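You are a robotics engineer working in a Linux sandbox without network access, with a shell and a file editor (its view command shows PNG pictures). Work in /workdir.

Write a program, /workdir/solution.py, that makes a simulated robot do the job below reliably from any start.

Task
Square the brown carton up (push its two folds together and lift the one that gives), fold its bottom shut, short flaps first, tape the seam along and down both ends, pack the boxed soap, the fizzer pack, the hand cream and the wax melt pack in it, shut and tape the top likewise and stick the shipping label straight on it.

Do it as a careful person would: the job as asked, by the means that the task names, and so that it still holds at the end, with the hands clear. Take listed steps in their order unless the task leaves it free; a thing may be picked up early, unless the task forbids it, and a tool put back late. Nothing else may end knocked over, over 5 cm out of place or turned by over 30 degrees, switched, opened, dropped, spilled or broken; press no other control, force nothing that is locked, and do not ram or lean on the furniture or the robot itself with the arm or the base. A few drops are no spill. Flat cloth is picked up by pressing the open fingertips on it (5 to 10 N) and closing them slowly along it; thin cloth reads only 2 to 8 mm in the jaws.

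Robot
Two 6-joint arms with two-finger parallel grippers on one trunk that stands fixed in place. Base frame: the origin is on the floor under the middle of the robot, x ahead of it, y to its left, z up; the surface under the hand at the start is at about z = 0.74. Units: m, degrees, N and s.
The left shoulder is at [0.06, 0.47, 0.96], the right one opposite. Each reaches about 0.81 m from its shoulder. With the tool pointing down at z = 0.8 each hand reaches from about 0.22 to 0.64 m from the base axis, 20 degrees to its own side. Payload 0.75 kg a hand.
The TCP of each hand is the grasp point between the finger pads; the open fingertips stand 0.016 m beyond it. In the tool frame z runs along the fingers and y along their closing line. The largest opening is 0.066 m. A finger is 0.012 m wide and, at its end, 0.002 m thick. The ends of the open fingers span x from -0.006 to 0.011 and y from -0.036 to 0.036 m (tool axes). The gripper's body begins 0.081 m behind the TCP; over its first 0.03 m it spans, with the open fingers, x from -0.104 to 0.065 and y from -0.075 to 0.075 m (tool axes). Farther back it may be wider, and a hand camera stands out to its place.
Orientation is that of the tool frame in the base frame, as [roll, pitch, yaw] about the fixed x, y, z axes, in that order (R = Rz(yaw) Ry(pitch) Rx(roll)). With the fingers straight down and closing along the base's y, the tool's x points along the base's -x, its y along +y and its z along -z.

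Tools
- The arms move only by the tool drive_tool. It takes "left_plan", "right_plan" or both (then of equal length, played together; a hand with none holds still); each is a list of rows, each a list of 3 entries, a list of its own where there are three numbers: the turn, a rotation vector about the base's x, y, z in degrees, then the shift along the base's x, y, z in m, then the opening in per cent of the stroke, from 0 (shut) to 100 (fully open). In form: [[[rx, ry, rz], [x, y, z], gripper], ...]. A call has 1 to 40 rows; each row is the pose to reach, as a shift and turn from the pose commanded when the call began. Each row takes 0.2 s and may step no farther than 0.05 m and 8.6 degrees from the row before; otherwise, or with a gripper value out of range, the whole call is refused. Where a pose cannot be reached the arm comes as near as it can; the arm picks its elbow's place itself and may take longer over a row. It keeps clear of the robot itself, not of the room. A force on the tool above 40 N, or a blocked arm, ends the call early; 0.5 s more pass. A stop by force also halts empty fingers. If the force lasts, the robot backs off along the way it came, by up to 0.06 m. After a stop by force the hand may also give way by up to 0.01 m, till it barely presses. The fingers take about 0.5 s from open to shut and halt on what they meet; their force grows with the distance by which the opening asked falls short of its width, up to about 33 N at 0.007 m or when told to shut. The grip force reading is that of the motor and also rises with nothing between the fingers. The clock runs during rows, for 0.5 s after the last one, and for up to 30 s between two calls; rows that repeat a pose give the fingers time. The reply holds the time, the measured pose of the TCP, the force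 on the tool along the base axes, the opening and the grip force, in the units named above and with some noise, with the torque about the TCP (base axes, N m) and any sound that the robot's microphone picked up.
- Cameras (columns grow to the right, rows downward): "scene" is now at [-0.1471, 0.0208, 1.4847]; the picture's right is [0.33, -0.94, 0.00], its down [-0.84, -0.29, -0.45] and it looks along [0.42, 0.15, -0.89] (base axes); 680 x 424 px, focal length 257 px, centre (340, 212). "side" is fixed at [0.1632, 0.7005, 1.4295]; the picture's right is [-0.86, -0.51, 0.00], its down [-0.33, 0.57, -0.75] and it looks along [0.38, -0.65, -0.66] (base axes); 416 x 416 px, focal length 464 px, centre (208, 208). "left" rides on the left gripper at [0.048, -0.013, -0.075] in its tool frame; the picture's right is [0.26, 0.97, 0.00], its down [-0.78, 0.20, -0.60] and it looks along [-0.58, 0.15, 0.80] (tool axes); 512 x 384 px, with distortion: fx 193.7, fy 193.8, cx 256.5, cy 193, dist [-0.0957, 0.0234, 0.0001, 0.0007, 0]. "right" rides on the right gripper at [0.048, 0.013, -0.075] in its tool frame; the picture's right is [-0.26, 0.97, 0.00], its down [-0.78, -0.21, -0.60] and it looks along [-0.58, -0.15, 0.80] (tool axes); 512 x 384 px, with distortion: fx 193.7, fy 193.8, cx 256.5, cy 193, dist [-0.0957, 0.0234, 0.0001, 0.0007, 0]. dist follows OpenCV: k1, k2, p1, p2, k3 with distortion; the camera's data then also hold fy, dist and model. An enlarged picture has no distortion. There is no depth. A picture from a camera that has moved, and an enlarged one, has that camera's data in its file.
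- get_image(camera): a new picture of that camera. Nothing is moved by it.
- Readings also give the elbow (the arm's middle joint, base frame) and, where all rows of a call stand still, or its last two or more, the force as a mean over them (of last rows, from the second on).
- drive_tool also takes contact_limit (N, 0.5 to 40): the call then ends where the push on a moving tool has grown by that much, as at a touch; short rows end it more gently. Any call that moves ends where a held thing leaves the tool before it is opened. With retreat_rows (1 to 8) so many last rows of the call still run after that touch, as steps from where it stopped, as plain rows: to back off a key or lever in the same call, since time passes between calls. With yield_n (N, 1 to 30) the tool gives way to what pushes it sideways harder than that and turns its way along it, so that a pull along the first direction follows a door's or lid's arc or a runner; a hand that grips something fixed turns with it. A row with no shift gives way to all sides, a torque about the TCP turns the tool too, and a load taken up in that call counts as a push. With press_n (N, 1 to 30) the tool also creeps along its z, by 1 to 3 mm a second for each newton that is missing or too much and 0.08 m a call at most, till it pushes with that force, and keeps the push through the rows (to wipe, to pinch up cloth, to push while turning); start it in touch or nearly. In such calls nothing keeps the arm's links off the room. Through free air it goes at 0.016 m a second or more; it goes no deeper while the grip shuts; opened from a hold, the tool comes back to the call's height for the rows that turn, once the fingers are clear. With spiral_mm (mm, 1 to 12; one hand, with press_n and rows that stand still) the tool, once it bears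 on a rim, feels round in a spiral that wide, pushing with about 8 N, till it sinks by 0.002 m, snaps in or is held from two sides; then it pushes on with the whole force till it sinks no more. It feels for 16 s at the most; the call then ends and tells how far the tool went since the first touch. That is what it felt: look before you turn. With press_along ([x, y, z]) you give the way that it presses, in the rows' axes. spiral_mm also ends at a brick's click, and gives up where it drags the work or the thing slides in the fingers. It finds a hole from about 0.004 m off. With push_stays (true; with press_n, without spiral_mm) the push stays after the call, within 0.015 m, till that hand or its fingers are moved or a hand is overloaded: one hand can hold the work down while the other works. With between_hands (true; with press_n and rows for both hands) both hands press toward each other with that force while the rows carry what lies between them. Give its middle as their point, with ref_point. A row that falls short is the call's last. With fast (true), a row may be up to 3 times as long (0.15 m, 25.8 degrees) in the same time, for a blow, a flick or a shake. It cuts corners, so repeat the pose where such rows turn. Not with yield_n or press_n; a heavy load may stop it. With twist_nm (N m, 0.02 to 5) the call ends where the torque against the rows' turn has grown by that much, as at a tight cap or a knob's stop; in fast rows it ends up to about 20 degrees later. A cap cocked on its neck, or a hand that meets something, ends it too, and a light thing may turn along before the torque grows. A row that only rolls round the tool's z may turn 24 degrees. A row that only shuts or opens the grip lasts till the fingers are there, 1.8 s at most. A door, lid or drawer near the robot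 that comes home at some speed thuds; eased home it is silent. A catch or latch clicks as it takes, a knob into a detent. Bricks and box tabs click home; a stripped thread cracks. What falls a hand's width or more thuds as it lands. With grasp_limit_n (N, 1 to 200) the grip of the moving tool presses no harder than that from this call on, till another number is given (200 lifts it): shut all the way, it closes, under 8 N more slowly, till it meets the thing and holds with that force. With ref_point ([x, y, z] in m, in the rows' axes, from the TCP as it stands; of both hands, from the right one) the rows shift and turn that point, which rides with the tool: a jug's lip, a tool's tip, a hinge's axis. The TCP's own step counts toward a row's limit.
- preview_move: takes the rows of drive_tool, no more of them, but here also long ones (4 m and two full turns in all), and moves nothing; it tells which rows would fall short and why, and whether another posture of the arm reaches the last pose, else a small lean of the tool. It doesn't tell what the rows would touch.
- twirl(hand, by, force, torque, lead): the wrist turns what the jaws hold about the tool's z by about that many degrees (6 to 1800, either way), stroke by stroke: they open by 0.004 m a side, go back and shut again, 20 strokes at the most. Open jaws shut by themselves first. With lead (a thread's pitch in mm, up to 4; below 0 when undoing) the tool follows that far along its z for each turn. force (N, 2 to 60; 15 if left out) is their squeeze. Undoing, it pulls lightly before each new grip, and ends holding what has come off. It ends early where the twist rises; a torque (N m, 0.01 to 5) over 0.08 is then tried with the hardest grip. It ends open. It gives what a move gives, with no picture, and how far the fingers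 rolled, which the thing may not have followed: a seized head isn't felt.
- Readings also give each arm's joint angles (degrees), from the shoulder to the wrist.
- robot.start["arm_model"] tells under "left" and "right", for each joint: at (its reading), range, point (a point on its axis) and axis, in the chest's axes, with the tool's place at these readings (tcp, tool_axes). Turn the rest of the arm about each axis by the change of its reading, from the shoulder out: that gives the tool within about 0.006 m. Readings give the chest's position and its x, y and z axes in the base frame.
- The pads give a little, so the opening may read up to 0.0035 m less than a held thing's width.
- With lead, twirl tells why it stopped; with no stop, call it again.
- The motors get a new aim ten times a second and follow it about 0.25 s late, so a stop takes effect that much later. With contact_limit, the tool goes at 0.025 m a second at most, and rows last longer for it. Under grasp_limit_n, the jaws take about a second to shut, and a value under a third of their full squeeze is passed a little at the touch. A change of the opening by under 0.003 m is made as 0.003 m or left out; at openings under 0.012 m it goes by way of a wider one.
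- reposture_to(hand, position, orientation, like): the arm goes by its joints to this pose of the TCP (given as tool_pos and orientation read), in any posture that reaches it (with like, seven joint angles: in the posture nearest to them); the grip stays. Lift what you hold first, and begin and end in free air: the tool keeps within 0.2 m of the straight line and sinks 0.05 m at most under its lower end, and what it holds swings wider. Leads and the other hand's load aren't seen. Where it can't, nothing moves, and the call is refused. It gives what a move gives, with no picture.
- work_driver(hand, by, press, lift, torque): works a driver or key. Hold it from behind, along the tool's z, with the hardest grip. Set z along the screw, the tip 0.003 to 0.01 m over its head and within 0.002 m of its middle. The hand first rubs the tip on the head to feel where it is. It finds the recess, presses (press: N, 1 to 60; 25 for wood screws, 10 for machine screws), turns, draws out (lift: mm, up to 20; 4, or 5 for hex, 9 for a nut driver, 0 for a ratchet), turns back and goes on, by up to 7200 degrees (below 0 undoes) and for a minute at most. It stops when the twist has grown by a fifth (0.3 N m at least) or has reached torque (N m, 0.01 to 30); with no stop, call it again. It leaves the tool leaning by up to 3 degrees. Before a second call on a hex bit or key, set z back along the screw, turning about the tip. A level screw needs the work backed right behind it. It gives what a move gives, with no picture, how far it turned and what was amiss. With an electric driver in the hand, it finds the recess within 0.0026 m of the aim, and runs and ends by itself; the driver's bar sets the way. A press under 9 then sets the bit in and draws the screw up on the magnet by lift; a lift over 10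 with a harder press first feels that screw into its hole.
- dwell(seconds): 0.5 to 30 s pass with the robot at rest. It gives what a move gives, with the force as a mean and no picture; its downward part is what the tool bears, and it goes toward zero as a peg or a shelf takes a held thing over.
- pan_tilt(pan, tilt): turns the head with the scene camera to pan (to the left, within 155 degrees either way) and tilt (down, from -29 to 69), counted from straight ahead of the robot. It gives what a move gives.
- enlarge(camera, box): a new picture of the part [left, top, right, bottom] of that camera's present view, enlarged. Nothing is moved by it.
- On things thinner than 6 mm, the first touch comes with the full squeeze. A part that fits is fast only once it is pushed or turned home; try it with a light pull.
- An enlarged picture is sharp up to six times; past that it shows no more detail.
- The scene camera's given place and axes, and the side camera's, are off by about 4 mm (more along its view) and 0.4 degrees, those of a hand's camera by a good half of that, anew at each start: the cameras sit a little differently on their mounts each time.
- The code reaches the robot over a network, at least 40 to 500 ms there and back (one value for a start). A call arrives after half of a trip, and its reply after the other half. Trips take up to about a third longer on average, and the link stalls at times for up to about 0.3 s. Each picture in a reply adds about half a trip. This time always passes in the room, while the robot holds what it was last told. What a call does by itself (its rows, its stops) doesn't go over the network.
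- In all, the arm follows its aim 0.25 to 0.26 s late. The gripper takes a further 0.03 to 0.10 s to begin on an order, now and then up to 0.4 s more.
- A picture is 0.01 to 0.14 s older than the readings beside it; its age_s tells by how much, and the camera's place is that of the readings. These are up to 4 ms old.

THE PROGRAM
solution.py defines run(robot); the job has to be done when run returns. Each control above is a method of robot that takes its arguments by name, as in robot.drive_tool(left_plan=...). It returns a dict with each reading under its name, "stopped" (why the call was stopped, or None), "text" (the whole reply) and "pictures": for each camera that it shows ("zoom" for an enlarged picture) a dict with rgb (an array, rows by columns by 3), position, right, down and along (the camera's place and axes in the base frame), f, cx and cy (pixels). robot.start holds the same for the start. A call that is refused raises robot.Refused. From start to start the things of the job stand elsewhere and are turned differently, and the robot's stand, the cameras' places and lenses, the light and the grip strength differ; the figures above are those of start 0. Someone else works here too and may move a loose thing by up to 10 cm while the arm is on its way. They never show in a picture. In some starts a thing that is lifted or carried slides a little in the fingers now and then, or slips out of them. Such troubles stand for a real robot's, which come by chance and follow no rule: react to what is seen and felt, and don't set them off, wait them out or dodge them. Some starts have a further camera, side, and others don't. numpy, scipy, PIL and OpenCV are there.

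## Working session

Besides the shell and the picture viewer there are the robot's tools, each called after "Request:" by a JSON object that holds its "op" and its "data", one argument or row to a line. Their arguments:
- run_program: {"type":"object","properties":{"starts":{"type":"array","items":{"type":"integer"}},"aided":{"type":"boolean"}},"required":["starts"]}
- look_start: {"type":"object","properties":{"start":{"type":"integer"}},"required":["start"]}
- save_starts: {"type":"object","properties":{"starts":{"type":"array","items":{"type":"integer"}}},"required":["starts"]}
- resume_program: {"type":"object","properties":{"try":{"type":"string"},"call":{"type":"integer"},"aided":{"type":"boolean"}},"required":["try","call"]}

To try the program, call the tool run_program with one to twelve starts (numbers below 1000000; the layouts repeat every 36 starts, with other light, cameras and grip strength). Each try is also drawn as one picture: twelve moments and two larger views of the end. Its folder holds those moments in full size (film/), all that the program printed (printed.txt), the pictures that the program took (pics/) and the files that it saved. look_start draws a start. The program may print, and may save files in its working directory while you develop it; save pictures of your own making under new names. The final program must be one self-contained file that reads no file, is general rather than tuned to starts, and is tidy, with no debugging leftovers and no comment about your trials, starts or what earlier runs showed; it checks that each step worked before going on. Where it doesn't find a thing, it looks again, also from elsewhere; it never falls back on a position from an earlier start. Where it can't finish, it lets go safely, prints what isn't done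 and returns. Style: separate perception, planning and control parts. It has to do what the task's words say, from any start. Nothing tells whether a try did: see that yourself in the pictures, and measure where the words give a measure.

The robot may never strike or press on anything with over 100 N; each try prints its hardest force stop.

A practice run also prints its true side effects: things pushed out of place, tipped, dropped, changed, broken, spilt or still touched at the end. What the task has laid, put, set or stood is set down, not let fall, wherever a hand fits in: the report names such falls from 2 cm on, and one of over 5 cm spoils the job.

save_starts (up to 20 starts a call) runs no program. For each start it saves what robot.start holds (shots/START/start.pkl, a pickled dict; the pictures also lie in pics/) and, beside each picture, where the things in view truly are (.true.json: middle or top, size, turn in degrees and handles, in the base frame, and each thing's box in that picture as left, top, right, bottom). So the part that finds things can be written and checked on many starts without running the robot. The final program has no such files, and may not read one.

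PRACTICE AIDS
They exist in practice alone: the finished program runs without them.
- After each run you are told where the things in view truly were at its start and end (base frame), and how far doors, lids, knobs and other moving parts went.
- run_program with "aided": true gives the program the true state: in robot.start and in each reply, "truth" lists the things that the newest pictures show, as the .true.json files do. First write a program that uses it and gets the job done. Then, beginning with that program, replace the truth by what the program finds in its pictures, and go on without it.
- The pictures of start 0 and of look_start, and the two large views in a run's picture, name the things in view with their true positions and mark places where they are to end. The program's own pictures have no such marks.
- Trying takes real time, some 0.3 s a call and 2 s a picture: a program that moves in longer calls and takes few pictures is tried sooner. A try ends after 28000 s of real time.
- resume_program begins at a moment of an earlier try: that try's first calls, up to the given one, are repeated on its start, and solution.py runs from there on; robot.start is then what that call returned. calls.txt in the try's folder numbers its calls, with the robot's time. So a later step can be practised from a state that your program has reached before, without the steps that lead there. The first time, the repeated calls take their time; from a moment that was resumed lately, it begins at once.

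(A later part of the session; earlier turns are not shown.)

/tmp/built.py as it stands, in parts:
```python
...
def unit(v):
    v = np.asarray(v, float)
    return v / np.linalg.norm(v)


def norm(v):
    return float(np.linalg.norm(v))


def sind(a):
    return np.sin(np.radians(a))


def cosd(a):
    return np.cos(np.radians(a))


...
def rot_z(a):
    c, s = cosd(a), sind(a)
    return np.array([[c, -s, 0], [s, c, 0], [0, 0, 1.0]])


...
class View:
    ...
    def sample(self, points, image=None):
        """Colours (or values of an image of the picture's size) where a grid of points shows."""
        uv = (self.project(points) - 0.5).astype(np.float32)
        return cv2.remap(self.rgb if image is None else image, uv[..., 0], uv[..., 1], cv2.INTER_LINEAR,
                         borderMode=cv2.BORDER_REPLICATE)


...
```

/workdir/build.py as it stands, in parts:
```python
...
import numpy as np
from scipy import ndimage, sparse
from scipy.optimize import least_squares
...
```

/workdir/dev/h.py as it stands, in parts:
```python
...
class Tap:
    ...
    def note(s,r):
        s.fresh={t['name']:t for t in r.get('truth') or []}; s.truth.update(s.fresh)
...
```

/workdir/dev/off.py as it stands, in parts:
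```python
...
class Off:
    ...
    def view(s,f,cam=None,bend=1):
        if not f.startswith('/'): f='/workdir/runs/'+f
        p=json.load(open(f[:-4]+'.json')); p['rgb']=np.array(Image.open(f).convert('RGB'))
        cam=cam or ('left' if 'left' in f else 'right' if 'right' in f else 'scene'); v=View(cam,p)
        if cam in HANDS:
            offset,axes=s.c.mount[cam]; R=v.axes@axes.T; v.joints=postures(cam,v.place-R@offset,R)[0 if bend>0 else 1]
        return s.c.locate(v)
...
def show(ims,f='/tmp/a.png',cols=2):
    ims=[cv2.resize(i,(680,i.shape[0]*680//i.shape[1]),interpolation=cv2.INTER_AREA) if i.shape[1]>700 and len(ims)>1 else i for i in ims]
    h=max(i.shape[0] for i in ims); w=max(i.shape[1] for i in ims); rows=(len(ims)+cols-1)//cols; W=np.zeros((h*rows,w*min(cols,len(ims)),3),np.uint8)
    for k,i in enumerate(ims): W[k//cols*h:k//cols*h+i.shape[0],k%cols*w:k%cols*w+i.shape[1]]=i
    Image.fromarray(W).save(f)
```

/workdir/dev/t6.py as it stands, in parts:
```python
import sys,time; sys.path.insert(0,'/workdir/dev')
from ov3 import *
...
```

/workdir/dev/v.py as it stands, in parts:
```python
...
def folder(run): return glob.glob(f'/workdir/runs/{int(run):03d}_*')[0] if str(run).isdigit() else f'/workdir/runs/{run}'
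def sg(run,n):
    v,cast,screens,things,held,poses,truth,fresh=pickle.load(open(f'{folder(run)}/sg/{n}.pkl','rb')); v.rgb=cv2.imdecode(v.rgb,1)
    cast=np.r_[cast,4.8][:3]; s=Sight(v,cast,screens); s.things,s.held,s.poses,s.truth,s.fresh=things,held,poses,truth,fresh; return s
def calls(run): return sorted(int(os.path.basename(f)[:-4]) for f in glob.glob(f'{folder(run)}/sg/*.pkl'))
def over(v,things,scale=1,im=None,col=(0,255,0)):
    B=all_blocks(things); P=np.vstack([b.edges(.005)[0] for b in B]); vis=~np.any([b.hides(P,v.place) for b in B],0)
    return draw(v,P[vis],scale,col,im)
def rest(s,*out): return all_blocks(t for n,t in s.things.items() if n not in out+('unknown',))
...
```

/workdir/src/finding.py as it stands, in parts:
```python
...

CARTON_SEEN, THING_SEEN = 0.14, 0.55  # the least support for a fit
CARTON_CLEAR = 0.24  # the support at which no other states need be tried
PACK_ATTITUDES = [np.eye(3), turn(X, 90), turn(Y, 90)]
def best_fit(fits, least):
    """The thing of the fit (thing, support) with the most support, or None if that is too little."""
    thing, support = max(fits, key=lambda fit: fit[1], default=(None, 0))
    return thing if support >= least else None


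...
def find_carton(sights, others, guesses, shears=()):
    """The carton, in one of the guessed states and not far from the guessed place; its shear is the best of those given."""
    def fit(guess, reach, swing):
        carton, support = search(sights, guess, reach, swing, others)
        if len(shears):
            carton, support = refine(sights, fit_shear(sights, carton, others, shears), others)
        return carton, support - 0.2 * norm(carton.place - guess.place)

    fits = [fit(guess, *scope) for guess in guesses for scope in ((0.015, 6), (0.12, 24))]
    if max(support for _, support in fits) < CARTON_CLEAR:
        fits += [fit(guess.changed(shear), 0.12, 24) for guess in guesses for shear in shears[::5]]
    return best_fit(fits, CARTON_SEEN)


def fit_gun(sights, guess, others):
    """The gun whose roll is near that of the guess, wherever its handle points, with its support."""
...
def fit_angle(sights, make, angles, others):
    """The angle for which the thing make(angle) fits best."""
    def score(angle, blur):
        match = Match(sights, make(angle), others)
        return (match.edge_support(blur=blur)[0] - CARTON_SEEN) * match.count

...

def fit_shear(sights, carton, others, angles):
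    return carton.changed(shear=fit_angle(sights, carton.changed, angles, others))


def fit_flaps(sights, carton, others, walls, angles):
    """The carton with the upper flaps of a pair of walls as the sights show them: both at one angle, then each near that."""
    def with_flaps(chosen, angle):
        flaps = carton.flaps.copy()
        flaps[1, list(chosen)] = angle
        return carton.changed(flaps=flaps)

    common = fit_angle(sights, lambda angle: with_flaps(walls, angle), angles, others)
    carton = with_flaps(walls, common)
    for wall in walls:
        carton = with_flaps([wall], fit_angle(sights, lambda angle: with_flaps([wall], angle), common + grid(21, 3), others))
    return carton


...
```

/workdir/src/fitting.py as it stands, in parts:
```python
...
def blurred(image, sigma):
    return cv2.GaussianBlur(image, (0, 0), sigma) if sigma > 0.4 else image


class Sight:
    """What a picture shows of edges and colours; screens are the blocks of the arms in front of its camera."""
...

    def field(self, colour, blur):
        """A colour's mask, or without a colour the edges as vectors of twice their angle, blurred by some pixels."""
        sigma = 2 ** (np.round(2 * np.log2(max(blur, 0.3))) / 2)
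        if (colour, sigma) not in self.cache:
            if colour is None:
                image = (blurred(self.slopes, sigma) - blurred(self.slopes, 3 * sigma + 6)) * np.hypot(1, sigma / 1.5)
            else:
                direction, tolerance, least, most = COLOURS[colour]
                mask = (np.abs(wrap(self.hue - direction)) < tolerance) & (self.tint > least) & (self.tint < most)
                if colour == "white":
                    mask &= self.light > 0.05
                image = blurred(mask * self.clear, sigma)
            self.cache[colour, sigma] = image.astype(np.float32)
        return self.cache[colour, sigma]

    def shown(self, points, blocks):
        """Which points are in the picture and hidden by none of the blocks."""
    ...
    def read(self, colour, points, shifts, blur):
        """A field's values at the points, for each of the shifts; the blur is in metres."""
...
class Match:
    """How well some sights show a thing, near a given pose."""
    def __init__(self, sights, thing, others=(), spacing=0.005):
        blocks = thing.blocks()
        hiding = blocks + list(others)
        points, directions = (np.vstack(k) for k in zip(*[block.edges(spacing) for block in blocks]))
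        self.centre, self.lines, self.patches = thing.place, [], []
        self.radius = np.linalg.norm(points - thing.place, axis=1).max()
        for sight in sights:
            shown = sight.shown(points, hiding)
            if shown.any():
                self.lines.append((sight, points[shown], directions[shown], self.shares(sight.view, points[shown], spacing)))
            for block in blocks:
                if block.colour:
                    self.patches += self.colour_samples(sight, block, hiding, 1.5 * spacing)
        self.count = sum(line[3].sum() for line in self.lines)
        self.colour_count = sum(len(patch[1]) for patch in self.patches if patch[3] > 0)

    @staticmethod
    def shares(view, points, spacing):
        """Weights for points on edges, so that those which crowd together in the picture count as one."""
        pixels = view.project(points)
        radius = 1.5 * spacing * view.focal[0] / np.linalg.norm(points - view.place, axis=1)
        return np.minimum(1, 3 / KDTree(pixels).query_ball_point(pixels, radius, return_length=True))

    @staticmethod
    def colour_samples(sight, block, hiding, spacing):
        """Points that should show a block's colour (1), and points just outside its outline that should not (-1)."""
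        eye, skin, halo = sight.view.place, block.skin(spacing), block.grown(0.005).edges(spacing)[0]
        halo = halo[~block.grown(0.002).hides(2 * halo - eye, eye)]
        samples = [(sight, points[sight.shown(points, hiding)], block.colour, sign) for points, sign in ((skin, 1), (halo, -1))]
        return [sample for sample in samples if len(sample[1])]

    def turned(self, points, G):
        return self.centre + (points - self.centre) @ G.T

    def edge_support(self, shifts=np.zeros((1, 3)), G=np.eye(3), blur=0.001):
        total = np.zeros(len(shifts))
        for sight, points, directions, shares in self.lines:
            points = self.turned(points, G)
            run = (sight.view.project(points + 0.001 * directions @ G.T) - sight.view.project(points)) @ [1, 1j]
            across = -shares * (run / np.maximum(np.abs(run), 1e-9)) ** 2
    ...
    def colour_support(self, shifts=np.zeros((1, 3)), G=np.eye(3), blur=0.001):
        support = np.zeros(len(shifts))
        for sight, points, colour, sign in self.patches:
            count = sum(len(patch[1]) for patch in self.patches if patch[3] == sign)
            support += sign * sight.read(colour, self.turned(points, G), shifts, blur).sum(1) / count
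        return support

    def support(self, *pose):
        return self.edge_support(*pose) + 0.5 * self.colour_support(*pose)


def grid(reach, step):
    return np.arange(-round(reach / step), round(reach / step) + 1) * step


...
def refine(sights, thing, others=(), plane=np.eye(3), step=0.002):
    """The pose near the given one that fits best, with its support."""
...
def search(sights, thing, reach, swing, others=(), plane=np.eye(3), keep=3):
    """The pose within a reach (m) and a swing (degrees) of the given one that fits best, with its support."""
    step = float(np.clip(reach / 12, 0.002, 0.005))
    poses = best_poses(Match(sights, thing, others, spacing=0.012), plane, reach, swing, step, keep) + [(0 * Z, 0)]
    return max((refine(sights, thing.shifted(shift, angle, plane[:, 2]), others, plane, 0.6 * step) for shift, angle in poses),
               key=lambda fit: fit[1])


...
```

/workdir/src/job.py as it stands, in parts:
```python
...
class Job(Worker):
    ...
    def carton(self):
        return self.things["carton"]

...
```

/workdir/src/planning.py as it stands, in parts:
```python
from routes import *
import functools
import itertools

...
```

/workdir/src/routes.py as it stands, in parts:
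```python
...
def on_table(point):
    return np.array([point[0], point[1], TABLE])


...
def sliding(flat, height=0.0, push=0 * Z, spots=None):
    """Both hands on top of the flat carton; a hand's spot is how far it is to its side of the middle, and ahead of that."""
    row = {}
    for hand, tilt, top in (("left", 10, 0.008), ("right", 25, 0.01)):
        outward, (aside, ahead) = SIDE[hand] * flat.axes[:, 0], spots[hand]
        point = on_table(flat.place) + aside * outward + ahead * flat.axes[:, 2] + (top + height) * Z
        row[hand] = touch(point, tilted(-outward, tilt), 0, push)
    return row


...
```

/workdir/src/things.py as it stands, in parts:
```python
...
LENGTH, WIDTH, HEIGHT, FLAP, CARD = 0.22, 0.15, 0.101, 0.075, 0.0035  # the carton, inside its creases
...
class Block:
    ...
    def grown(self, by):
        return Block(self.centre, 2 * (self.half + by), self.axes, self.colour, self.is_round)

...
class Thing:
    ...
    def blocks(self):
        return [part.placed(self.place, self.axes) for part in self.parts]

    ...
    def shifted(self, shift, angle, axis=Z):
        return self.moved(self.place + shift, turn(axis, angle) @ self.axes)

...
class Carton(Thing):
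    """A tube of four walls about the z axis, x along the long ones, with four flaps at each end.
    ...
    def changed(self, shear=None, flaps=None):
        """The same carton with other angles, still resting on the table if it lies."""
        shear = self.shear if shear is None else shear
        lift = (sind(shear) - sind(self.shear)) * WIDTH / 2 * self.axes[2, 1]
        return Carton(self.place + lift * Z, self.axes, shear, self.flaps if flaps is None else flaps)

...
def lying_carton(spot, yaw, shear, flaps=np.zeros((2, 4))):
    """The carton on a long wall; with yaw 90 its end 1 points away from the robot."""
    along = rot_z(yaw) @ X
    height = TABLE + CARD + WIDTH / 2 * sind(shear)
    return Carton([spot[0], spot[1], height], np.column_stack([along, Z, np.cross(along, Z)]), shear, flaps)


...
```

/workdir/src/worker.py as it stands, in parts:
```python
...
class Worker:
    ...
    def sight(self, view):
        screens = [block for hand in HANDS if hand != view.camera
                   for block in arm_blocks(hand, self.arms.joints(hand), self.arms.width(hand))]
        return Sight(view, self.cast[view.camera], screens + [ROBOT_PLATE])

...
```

View /tmp/a.png

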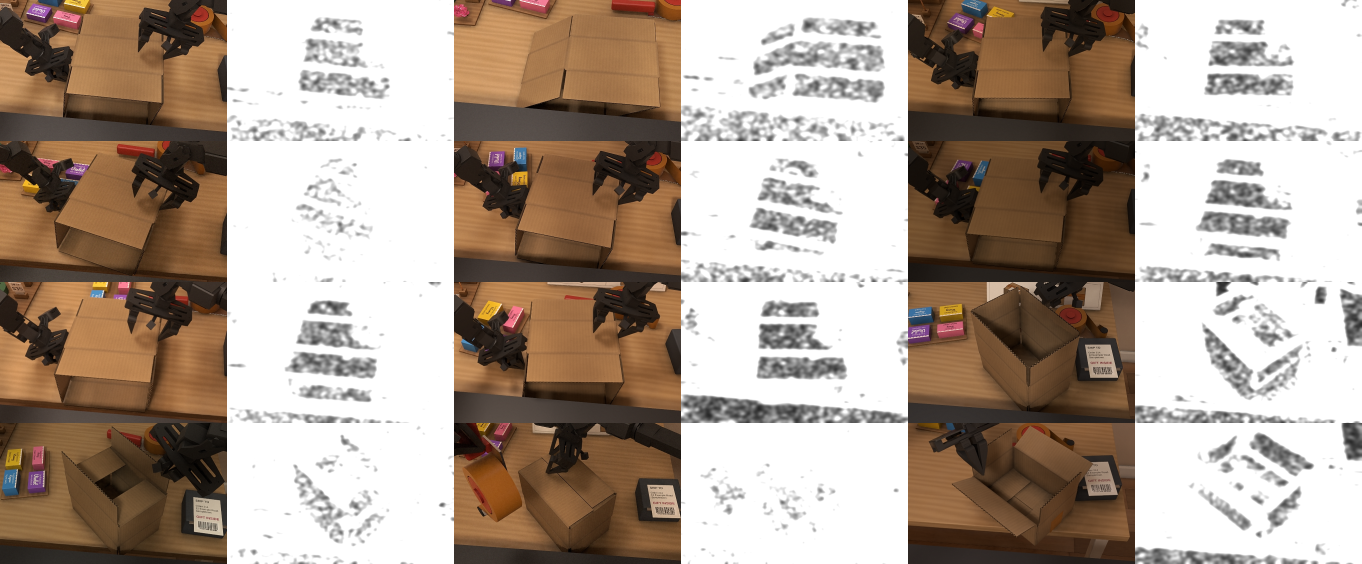

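```bash
cd /workdir && cat > dev/cb.py <<'E'
"""carton benchmark: cases(run) -> (call, kind, estimate, truth wall centre, truth shear, top support)"""
import re
from v import *
def cases(run):
    out=[]; sup=None
    for l in open(folder(run)+'/dev.log'):
        m=re.match(r'\[(\d+)\]   fit \[([-\d. ]*)\]',l)
        if m: sup=[float(x) for x in m[2].split()]
        m=re.match(r'\[(\d+)\]  (track|seek) carton (?:\d+ )?\(([-\d.]+),([-\d.]+),([-\d.]+) y([-\d.]+)\) sh(\d+) fl(\[.*?\]) \| true \[(.*?)\] y([-\d.]+) t(\d+)(.*)',l)
        if m:
            lew=re.search(r'(?:lew|riw)=(\d+)',m[12])
            out.append(dict(run=run,n=int(m[1]),kind=m[2],place=np.array([float(m[k]) for k in (3,4,5)]),yaw=float(m[6]),shear=float(m[7]),wall=np.array(eval('['+m[9]+']')),tyaw=float(m[10]),tilt=float(m[11]),tshear=lew and float(lew[1]),sup=sup))
    return out
def estimate(c):
    C=calls(c['run']); later=[k for k in C if k>c['n']]
    return sg(c['run'],later[0]).things.get('carton') if later else None
def wall_error(carton,wall):
    return min((carton.blocks()[k].centre-wall for k in (6,9)),key=norm)
def lie_or_stand(c):
    if c['tilt']<45 and c['wall'][2]<.76 or c['wall'][2]>.88 : t=lying_carton(c['place'],c['yaw'],c['shear'])
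    else: t=Carton(c['place'],rot_z(c['yaw']),c['shear'])
    return t
RUNS=sorted(os.path.basename(d) for d in glob.glob('/workdir/runs/*') if os.path.basename(d)[:3]>='070' and os.path.exists(d+'/dev.log'))
E
dev/p <<'E'
from cb import *
tot=0
for run in RUNS:
    K=cases(run)
    if len(K)<6: continue
    E=np.array([wall_error(lie_or_stand(c),c['wall']) for c in K]); off=np.median(E,0); e=np.linalg.norm(E-off,axis=1); tot+=len(K)
    bad=[f"{c['n']}:{x*1000:.0f}mm sh{c['shear']:.0f}/{c['tshear'] or 0:.0f} s{c['sup'][0]}" for c,x in zip(K,e) if x>.009]
    print(run,len(K),'sup',np.percentile([c['sup'][0] for c in K],[0,50]).round(2),bad[:6])
print(tot)
E
```

```text
071_start11 6 sup [0.21 0.26] []
073_start4 12 sup [0.21 0.29] ['91:10mm sh85/89 s0.26', '95:10mm sh85/89 s0.32']
074_start4 19 sup [0.23 0.33] []
075_start4 7 sup [0.28 0.38] []
076_start4 8 sup [0.29 0.38] []
080_start0 8 sup [0.28 0.32] []
080_start1 18 sup [0.18 0.26] ['115:11mm sh85/89 s0.24', '128:10mm sh85/89 s0.25']
080_start2 36 sup [0.18 0.28] ['94:9mm sh85/89 s0.25', '98:9mm sh85/89 s0.27']
082_start0 31 sup [0.14 0.2 ] ['174:12mm sh85/90 s0.25', '185:11mm sh85/90 s0.3', '202:85mm sh85/0 s0.15', '216:217mm sh85/0 s0.14', '216:217mm sh85/0 s0.14', '222:53mm sh85/92 s0.18']
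082_start1 38 sup [0.17 0.27] ['105:10mm sh85/89 s0.24']
082_start9 14 sup [0.21 0.29] ['103:11mm sh85/89 s0.27', '110:11mm sh85/89 s0.29']
086_start0 8 sup [0.2  0.27] ['95:21mm sh80/88 s0.22', '100:22mm sh80/88 s0.24', '110:150mm sh60/88 s0.2']
086_start2 40 sup [0.18 0.27] ['95:10mm sh85/89 s0.24', '99:10mm sh85/89 s0.27']
086_start9 14 sup [0.21 0.29] ['91:9mm sh80/83 s0.21', '101:14mm sh85/90 s0.23', '106:11mm sh85/90 s0.25']
087_start0 21 sup [0.18 0.27] ['96:9mm sh85/89 s0.24', '100:9mm sh85/89 s0.27']
087_start3 21 sup [0.2  0.29] ['85:25mm sh92/83 s0.2', '95:14mm sh95/89 s0.2', '99:15mm sh95/89 s0.27']
087_start5 21 sup [0.24 0.32] []
087_start9 24 sup [0.2  0.31] ['100:11mm sh85/89 s0.24', '103:11mm sh85/89 s0.29']
090_start6 25 sup [0.21 0.3 ] ['134:12mm sh85/90 s0.24', '142:12mm sh85/90 s0.28']
090_start9 26 sup [0.22 0.32] ['101:11mm sh85/90 s0.24', '104:11mm sh85/90 s0.28']
091_start19 34 sup [0.21 0.3 ] ['98:23mm sh80/89 s0.21', '102:22mm sh80/89 s0.26']
091_start7 37 sup [0.21 0.33] ['88:26mm sh74/83 s0.23', '98:11mm sh85/89 s0.23', '101:11mm sh85/89 s0.3']
091_start8 28 sup [0.26 0.31] []
092_start6 37 sup [0.2  0.31] ['104:13mm sh88/84 s0.2', '114:12mm sh85/90 s0.22', '118:12mm sh85/90 s0.3']
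092_start8 37 sup [0.22 0.31] ['105:9mm sh80/83 s0.24', '115:12mm sh85/89 s0.25', '122:12mm sh85/89 s0.27']
092_start9 41 sup [0.23 0.31] ['103:9mm sh80/84 s0.23', '113:12mm sh85/90 s0.24', '117:12mm sh85/90 s0.29']
096_start0 12 sup [0.24 0.27] ['153:9mm sh85/89 s0.24']
096_start3 11 sup [0.14 0.21] ['46:25mm sh2/0 s0.28', '57:24mm sh2/2 s0.3', '65:23mm sh2/2 s0.28', '68:26mm sh2/2 s0.26', '91:47mm sh2/83 s0.2', '98:45mm sh32/0 s0.18']
096_start4 14 sup [0.2  0.29] ['93:26mm sh92/83 s0.26', '111:13mm sh30/0 s0.2', '111:13mm sh30/0 s0.2', '120:14mm sh30/0 s0.2', '120:14mm sh30/0 s0.2']
096_start5 11 sup [0.22 0.29] ['104:26mm sh92/83 s0.22']
096_start6 11 sup [0.2  0.29] ['105:24mm sh92/84 s0.2', '115:12mm sh85/89 s0.23', '120:12mm sh85/89 s0.3']
096_start8 11 sup [0.23 0.29] ['105:10mm sh80/83 s0.23', '115:11mm sh85/89 s0.23', '121:12mm sh85/89 s0.27']
681
```

```bash
cd /workdir && dev/p <<'E'
from cb import *
def rough(s,sx,sy,sb):
    g=np.log(s.view.rgb.astype(np.float32).sum(2)+30); px=s.view.focal[0]/norm(s.view.place-[.35,.05,.8])/1000
    a=cv2.GaussianBlur(g,(0,0),sigmaX=sx*px,sigmaY=sy*px); d=np.abs(cv2.Sobel(a,-1,0,2,ksize=3))
    return blurred(d,sb*px)
S=[]
for run in ['080_start0','082_start1','086_start2','096_start3','096_start4','096_start5','096_start6','091_start7','092_start8','092_start9','091_start19','096_start0']:
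    K=[c for c in cases(run) if c['kind']=='track']
    for c in (K[1],K[len(K)//2] if len(K)>12 else K[0]):
        s=sg(run,c['n']); 
        if s.view.camera!='scene': continue
        t=estimate(c); B=t.blocks()
        P=np.vstack([b.centre+(np.stack(np.meshgrid(grid(b.half[0]-.018,.008),[-b.half[1],b.half[1]],grid(b.half[2]-.018,.008)),-1).reshape(-1,3))@b.axes.T for b in B])
        P=P[s.shown(P,B+rest(s,'carton'))]
        x,y=np.meshgrid(np.arange(.22,.6,.008),np.arange(-.3,.4,.008)); T=np.c_[x.ravel(),y.ravel(),0*x.ravel()+TABLE]; T=T[s.shown(T,[b.grown(.015) for b in B+rest(s,'carton')])]
        S.append((run,s,P,T))
for par in ((5,1.5,4),(6,2.5,4),(8,2.5,3),(6,3.5,4),(10,2,3)):
    o=[]
    for run,s,P,T in S:
        d=rough(s,*par); a,b=(s.view.sample(Q[None],d)[0] for Q in (P,T)); ref=np.median(d[s.tint<.2])
        o.append([*(np.percentile(a,[50,80])/ref),*(np.percentile(b,[10,50])/ref)])
    o=np.array(o); print(par,'card50,80 table10,50: mean',o.mean(0).round(2),'worst',o[:,:2].max(0).round(2),o[:,2:].min(0).round(2))
E
```

```text
(5, 1.5, 4) card50,80 table10,50: mean [0.35 0.77 0.59 1.14] worst [0.81 1.68] [0.3  0.93]
(6, 2.5, 4) card50,80 table10,50: mean [0.28 0.73 0.66 1.12] worst [0.84 1.53] [0.31 0.95]
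(8, 2.5, 3) card50,80 table10,50: mean [0.27 0.73 0.63 1.15] worst [0.83 1.7 ] [0.26 0.99]
(6, 3.5, 4) card50,80 table10,50: mean [0.35 0.97 0.72 1.04] worst [0.87 2.2 ] [0.37 0.93]
(10, 2, 3) card50,80 table10,50: mean [0.27 0.73 0.6  1.17] worst [0.81 1.78] [0.29 0.99]
```

```bash
cd /workdir && cp -r src /tmp/src_before && dev/p <<'E'
sub('fitting','''    def field(self, colour, blur):''','''    def card(self):
        """Where a picture from the scene camera shows plain card: the bench's colour without its grain."""
        brown, scale = self.tint < 0.2, self.view.focal[0] / 0.8
        level = cv2.GaussianBlur(self.light, (0, 0), sigmaX=0.006 * scale, sigmaY=0.0025 * scale)
        grain = blurred(np.abs(cv2.Sobel(level, -1, 0, 2)), 0.004 * scale)
        return np.clip(2 - 2.9 * grain / np.median(grain[brown]), 0, 1) * brown

    def field(self, colour, blur):''')
sub('fitting','''            else:
                direction, tolerance''','''            elif colour == "card":
                image = self.card() if blur == 0 else blurred(self.field("card", 0), sigma)
            else:
                direction, tolerance''')
sub('fitting','''        self.centre, self.lines, self.patches = thing.place, [], []''','''        self.centre, self.lines, self.patches, self.faces = thing.place, [], [], []''')
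sub('fitting','''            for block in blocks:
                if block.colour:''','''            if isinstance(thing, Carton) and sight.view.camera == "scene":
                self.faces += self.face_samples(sight, blocks, hiding)
            for block in blocks:
                if block.colour:''')
sub('fitting','''    def turned(self''','''    @staticmethod
    def face_samples(sight, panels, hiding, spacing=0.014):
        """Points well inside the faces of a carton's panels, each with its share of all the card in the picture."""
        points, areas, view = [], [], sight.view
        for panel in panels:
            sideways, onward = np.meshgrid(grid(panel.half[0] - 0.018, spacing), grid(panel.half[2] - 0.018, spacing))
            ray = view.place - panel.centre
            facing = unit(ray) @ panel.axes[:, 1]
            own = np.column_stack([sideways.ravel(), np.full(onward.size, np.sign(facing) * panel.half[1]), onward.ravel()])
            points.append(panel.centre + own @ panel.axes.T)
            areas.append(np.full(len(own), abs(facing) * (spacing * view.focal[0] / norm(ray)) ** 2))
        points, areas = np.vstack(points), np.hstack(areas)
        shown = sight.shown(points, hiding)
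        return [(sight, points[shown], areas[shown] / max(sight.field("card", 0).sum(), 10000))] if shown.any() else []

    def turned(self''')
sub('fitting','''    def support(self, *pose):
        return self.edge_support(*pose) + 0.5 * self.colour_support(*pose)''','''    def face_support(self, shifts=np.zeros((1, 3)), G=np.eye(3), blur=0.001):
        return sum(((sight.read("card", self.turned(points, G), shifts, blur) - 0.25) @ shares for sight, points, shares in self.faces),
                   np.zeros(len(shifts)))

    def support(self, *pose):
        return self.edge_support(*pose) + 0.5 * self.colour_support(*pose) + FACES * self.face_support(*pose)''')
sub('fitting','FAINT = ','FACES = 0.25\nFAINT = ')
betw('finding','def fit_shear(','def fit_flaps','''def fit_shear(sights, carton, others, angles):
    """The carton at the shear that fits best; if it lies, its top wall stays where it is in the picture."""
    top = carton.blocks()[6].centre
    ray = top - sights[0].view.place

    def sheared(angle):
        other = carton.changed(shear=angle)
        shift = top - other.blocks()[6].centre
        return other.shifted((shift - ray * shift[2] / ray[2]) * carton.axes[2, 1], 0)

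    return sheared(fit_angle(sights, sheared, angles, others))


''')
E
cat > /tmp/b1.py <<'E'
import sys; sys.path[:0]=['/workdir/dev']
from cb import *
import fitting,finding,time
fitting.FACES=float(sys.argv[1])
R=['080_start1','080_start2','082_start0','082_start1','086_start0','086_start9','087_start3','090_start6','091_start19','091_start7','092_start6','092_start9','096_start0','096_start3','096_start4','096_start5','096_start6','096_start8']
t0=time.time(); out=[]
for run in R:
    K=cases(run); E=np.array([wall_error(lie_or_stand(c),c['wall']) for c in K]); off=np.median(E,0)
    if run=='096_start3': off=E[1]
    for c in [c for c in K if c['kind']=='seek' and c['n']<165 and c['n']>60 and c['wall'][2]<.76][:2]:
        s=sg(run,c['n']); sh=c['tshear'] or 30
        yaw=c['tyaw']+180; A=rot_z(yaw)@X
        true=lying_carton(c['wall']+off-WIDTH/2*cosd(sh)*A,yaw,sh); rng=np.random.default_rng(c['n'])
        g=lying_carton(true.place+rng.normal(0,.012,3),yaw+rng.normal(0,2),80)
        sup=[]; bf=finding.best_fit
        def spy(f,l): sup.append(max(x[1] for x in f)); return bf(f,l)
        finding.best_fit=spy
        t=find_carton([s],rest(s,'carton'),[g,lying_carton(true.place+[0,-.06,0],yaw,2)],np.arange(2,125,3)); finding.best_fit=bf
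        out.append(f"{run[4:].replace('start','')}:{c['n']} e{norm(wall_error(t,c['wall'])-off)*1000:.0f} sh{t.shear:.0f}/{sh:.0f} s{sup[0]:.2f}" if t else 'none')
print(sys.argv[1],round(time.time()-t0),'; '.join(out))
E
export OMP_NUM_THREADS=1; python /tmp/b1.py 0 & python /tmp/b1.py 0.25; wait
```

```text
0.25 253 1:63 e1 sh3/30 s0.42; 1:71 e1 sh3/2 s0.42; 2:84 e7 sh80/82 s0.31; 2:94 e8 sh87/89 s0.33; 0:86 e1 sh2/30 s0.42; 0:124 e1 sh2/30 s0.41; 1:95 e2 sh82/82 s0.33; 1:105 e3 sh89/89 s0.37; 0:85 e2 sh83/83 s0.39; 0:95 e3 sh88/88 s0.39; 9:91 e2 sh82/83 s0.37; 9:101 e1 sh89/90 s0.38; 3:85 e2 sh83/83 s0.33; 3:95 e1 sh90/89 s0.34; 6:95 e1 sh3/30 s0.44; 6:124 e1 sh82/82 s0.42; 19:88 e6 sh82/83 s0.37; 19:98 e23 sh80/89 s0.31; 7:88 e4 sh82/83 s0.37; 7:98 e3 sh89/89 s0.37; 6:104 e3 sh83/84 s0.35; 6:114 e2 sh89/90 s0.37; 9:103 e6 sh81/84 s0.33; 9:113 e2 sh89/90 s0.37; 0:96 e2 sh2/2 s0.41; 0:103 e1 sh2/30 s0.39; 3:91 e1 sh82/83 s0.34; 3:98 e8 sh44/30 s0.32; 4:93 e2 sh82/83 s0.40; 4:102 e5 sh30/30 s0.44; 5:104 e2 sh82/83 s0.33; 5:114 e1 sh88/89 s0.43; 6:105 e1 sh83/84 s0.36; 6:115 e2 sh89/89 s0.40; 8:105 e1 sh83/83 s0.38; 8:115 e0 sh89/89 s0.37
Still running in the background as job /tmp/bash_jobs.1000/308a8da4b677 (pid 17693).
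```

```bash
cd /workdir && kill -- -$(cat /tmp/bash_jobs.1000/308a8da4b677/pid) 2>/dev/null; export OMP_NUM_THREADS=1; dev/p <<'E'
from cb import *
import finding,time
s=sg('091_start19',98); c=[c for c in cases('091_start19') if c['n']==98][0]; t=estimate(c); o=rest(s,'carton')
top=t.blocks()[6].centre; ray=top-s.view.place
for a in range(74,98,2):
    other=t.changed(shear=a); sh=top-other.blocks()[6].centre; u=other.shifted(sh-ray*sh[2]/ray[2],0); m=Match([s],u,o); t0=time.time(); r=refine([s],u,o)
    print(a,round(m.count),m.edge_support().round(3),m.face_support().round(2),round(r[1],3),round(norm(r[0].place-u.place)*1000,1),round(time.time()-t0,2))
    if a==90: v=r[0]
show([over(s.view,[t]),over(s.view,[v])])
E
```

```text
74 332 [0.07] [0.4] 0.276 2.5 0.16
76 311 [0.097] [0.41] 0.294 2.1 0.11
78 296 [0.164] [0.4] 0.309 1.1 0.09
80 285 [0.212] [0.41] 0.316 0.1 0.09
82 288 [0.175] [0.41] 0.292 7.4 0.09
84 293 [0.155] [0.41] 0.299 7.0 0.09
86 294 [0.133] [0.41] 0.305 7.0 0.09
88 295 [0.124] [0.41] 0.32 7.0 0.08
90 296 [0.122] [0.41] 0.331 7.0 0.09
92 296 [0.12] [0.41] 0.301 7.0 0.1
94 295 [0.133] [0.41] 0.297 7.0 0.09
96 294 [0.15] [0.41] 0.298 7.0 0.09
```

View /tmp/a.png

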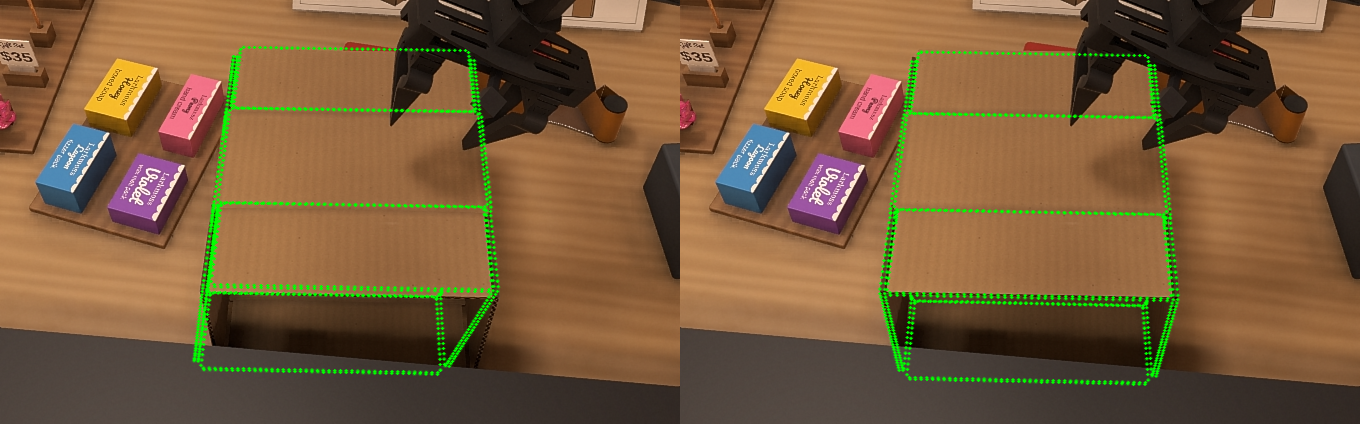

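```bash
cd /workdir && dev/p <<'E'
sub('fitting','FACES = 0.25\n','')
sub('fitting','FACES * self','0.25 * self')
sub('finding','''CARTON_SEEN, THING_SEEN = 0.14, 0.55  # the least support for a fit
CARTON_CLEAR = 0.24''','''EDGE_SEEN, CARTON_SEEN, THING_SEEN = 0.14, 0.19, 0.55  # the least support for a fit
CARTON_CLEAR = 0.32''')
sub('finding','(match.edge_support(blur=blur)[0] - CARTON_SEEN)','(match.edge_support(blur=blur)[0] - EDGE_SEEN)')
betw('finding','def fit_shear(','def fit_flaps','''def sheared(sights, carton, shear):
    """The carton at another shear; if it lies, its top wall stays where it is in the first picture."""
    top, other = carton.blocks()[6].centre, carton.changed(max(shear, 2))
    ray, shift = top - sights[0].view.place, top - other.blocks()[6].centre
    return other.shifted((shift - ray * shift[2] / ray[2]) * carton.axes[2, 1], 0)


''')
sub('finding','''            carton, support = refine(sights, fit_shear(sights, carton, others, shears), others)
''','''            at_shear = functools.partial(sheared, sights, carton)
            carton, support = refine(sights, at_shear(fit_angle(sights, at_shear, shears, others)), others)
''')
sub('finding','''    return best_fit(fits, CARTON_SEEN)


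def fit_gun''','''    carton = best_fit(fits, CARTON_SEEN)
    for changes in (grid(12, 3), grid(1, 1)) if carton and len(shears) else ():
        carton = best_fit([refine(sights, sheared(sights, carton, carton.shear + change), others) for change in changes], 0)
    return carton


def fit_gun''')
sub('finding','from scipy import ndimage','import functools\nfrom scipy import ndimage')
E
cat > /tmp/b2.py <<'E'
import sys; sys.path[:0]=['/workdir/dev']
from cb import *
import fitting,finding,time
R=sys.argv[1:]; t0=time.time()
for run in R:
    K=cases(run); out=[]; sups=[]; bad=[]; fals=[]
    for c in K[::3]:
        C=calls(run); n=c['n']; s=sg(run,n)
        if s.view.camera!='scene': s=sg(run,n-2)
        t=estimate(c)
        if t is None or not isinstance(t,Carton) or norm(t.place-c['place'])>.003: continue
        o=rest(s,'carton'); t,s0=refine([s],t,o); sups.append(s0); rng=np.random.default_rng(n)
        g=t.shifted(rot_z(rng.uniform(0,360))@X*rng.uniform(.04,.1),rng.uniform(-12,12))
        f=find_carton([s],o,[g]); 
        if f is None or gap(f,t)>.008: bad.append((n,f and round(gap(f,t)*1000),round(s0,2)))
        fals.append(search([s],g,.015,6,o)[1])
    print(run,len(sups),'true',np.percentile(sups,[0,20,50]).round(2),'false near',np.percentile(fals,[50,100]).round(2),bad,round(time.time()-t0),flush=True)
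E
export OMP_NUM_THREADS=1; python /tmp/b2.py 082_start1 086_start2 091_start19 087_start3 096_start3 & python /tmp/b2.py 091_start7 092_start6 092_start9 087_start0 074_start4; wait
```

```text
082_start1 11 true [0.35 0.38 0.4 ] false near [0.12 0.19] [] 20
091_start7 11 true [0.24 0.34 0.42] false near [0.1  0.23] [] 21
092_start6 11 true [0.24 0.4  0.42] false near [0.11 0.28] [] 40
086_start2 14 true [0.21 0.36 0.39] false near [0.13 0.27] [] 44
092_start9 12 true [0.26 0.37 0.4 ] false near [0.12 0.29] [] 61
091_start19 12 true [0.33 0.37 0.39] false near [0.1  0.18] [] 66
087_start0 7 true [0.31 0.36 0.4 ] false near [0.12 0.26] [] 73
087_start3 7 true [0.38 0.38 0.4 ] false near [0.14 0.29] [] 77
074_start4 6 true [0.4  0.41 0.46] false near [0.08 0.14] [] 81
096_start3 4 true [0.25 0.29 0.34] false near [0.11 0.27] [(103, 26, 0.25), (117, 76, 0.31)] 82
```

```bash
cd /workdir && dev/p <<'E'
sub('finding','0.14, 0.19, 0.55','0.14, 0.16, 0.55')
sub('routes','''        point = on_table(flat.place) + aside * outward + ahead * flat.axes[:, 2] + (top + height) * Z
''','''        rise = top + height + WIDTH * sind(flat.shear - 2) * (height > 0.02)  # over a carton that is half open
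        point = on_table(flat.place) + aside * outward + ahead * flat.axes[:, 2] + rise * Z
''')
note('096 aborted (simulator). Added card texture term (Sight.card, face_support), top-wall-fixed shear fit; dev/cb.py = carton benchmark helper')
E
rm -rf runs/0[0-5][0-9]_*/pics
```

```text
(no output)
```

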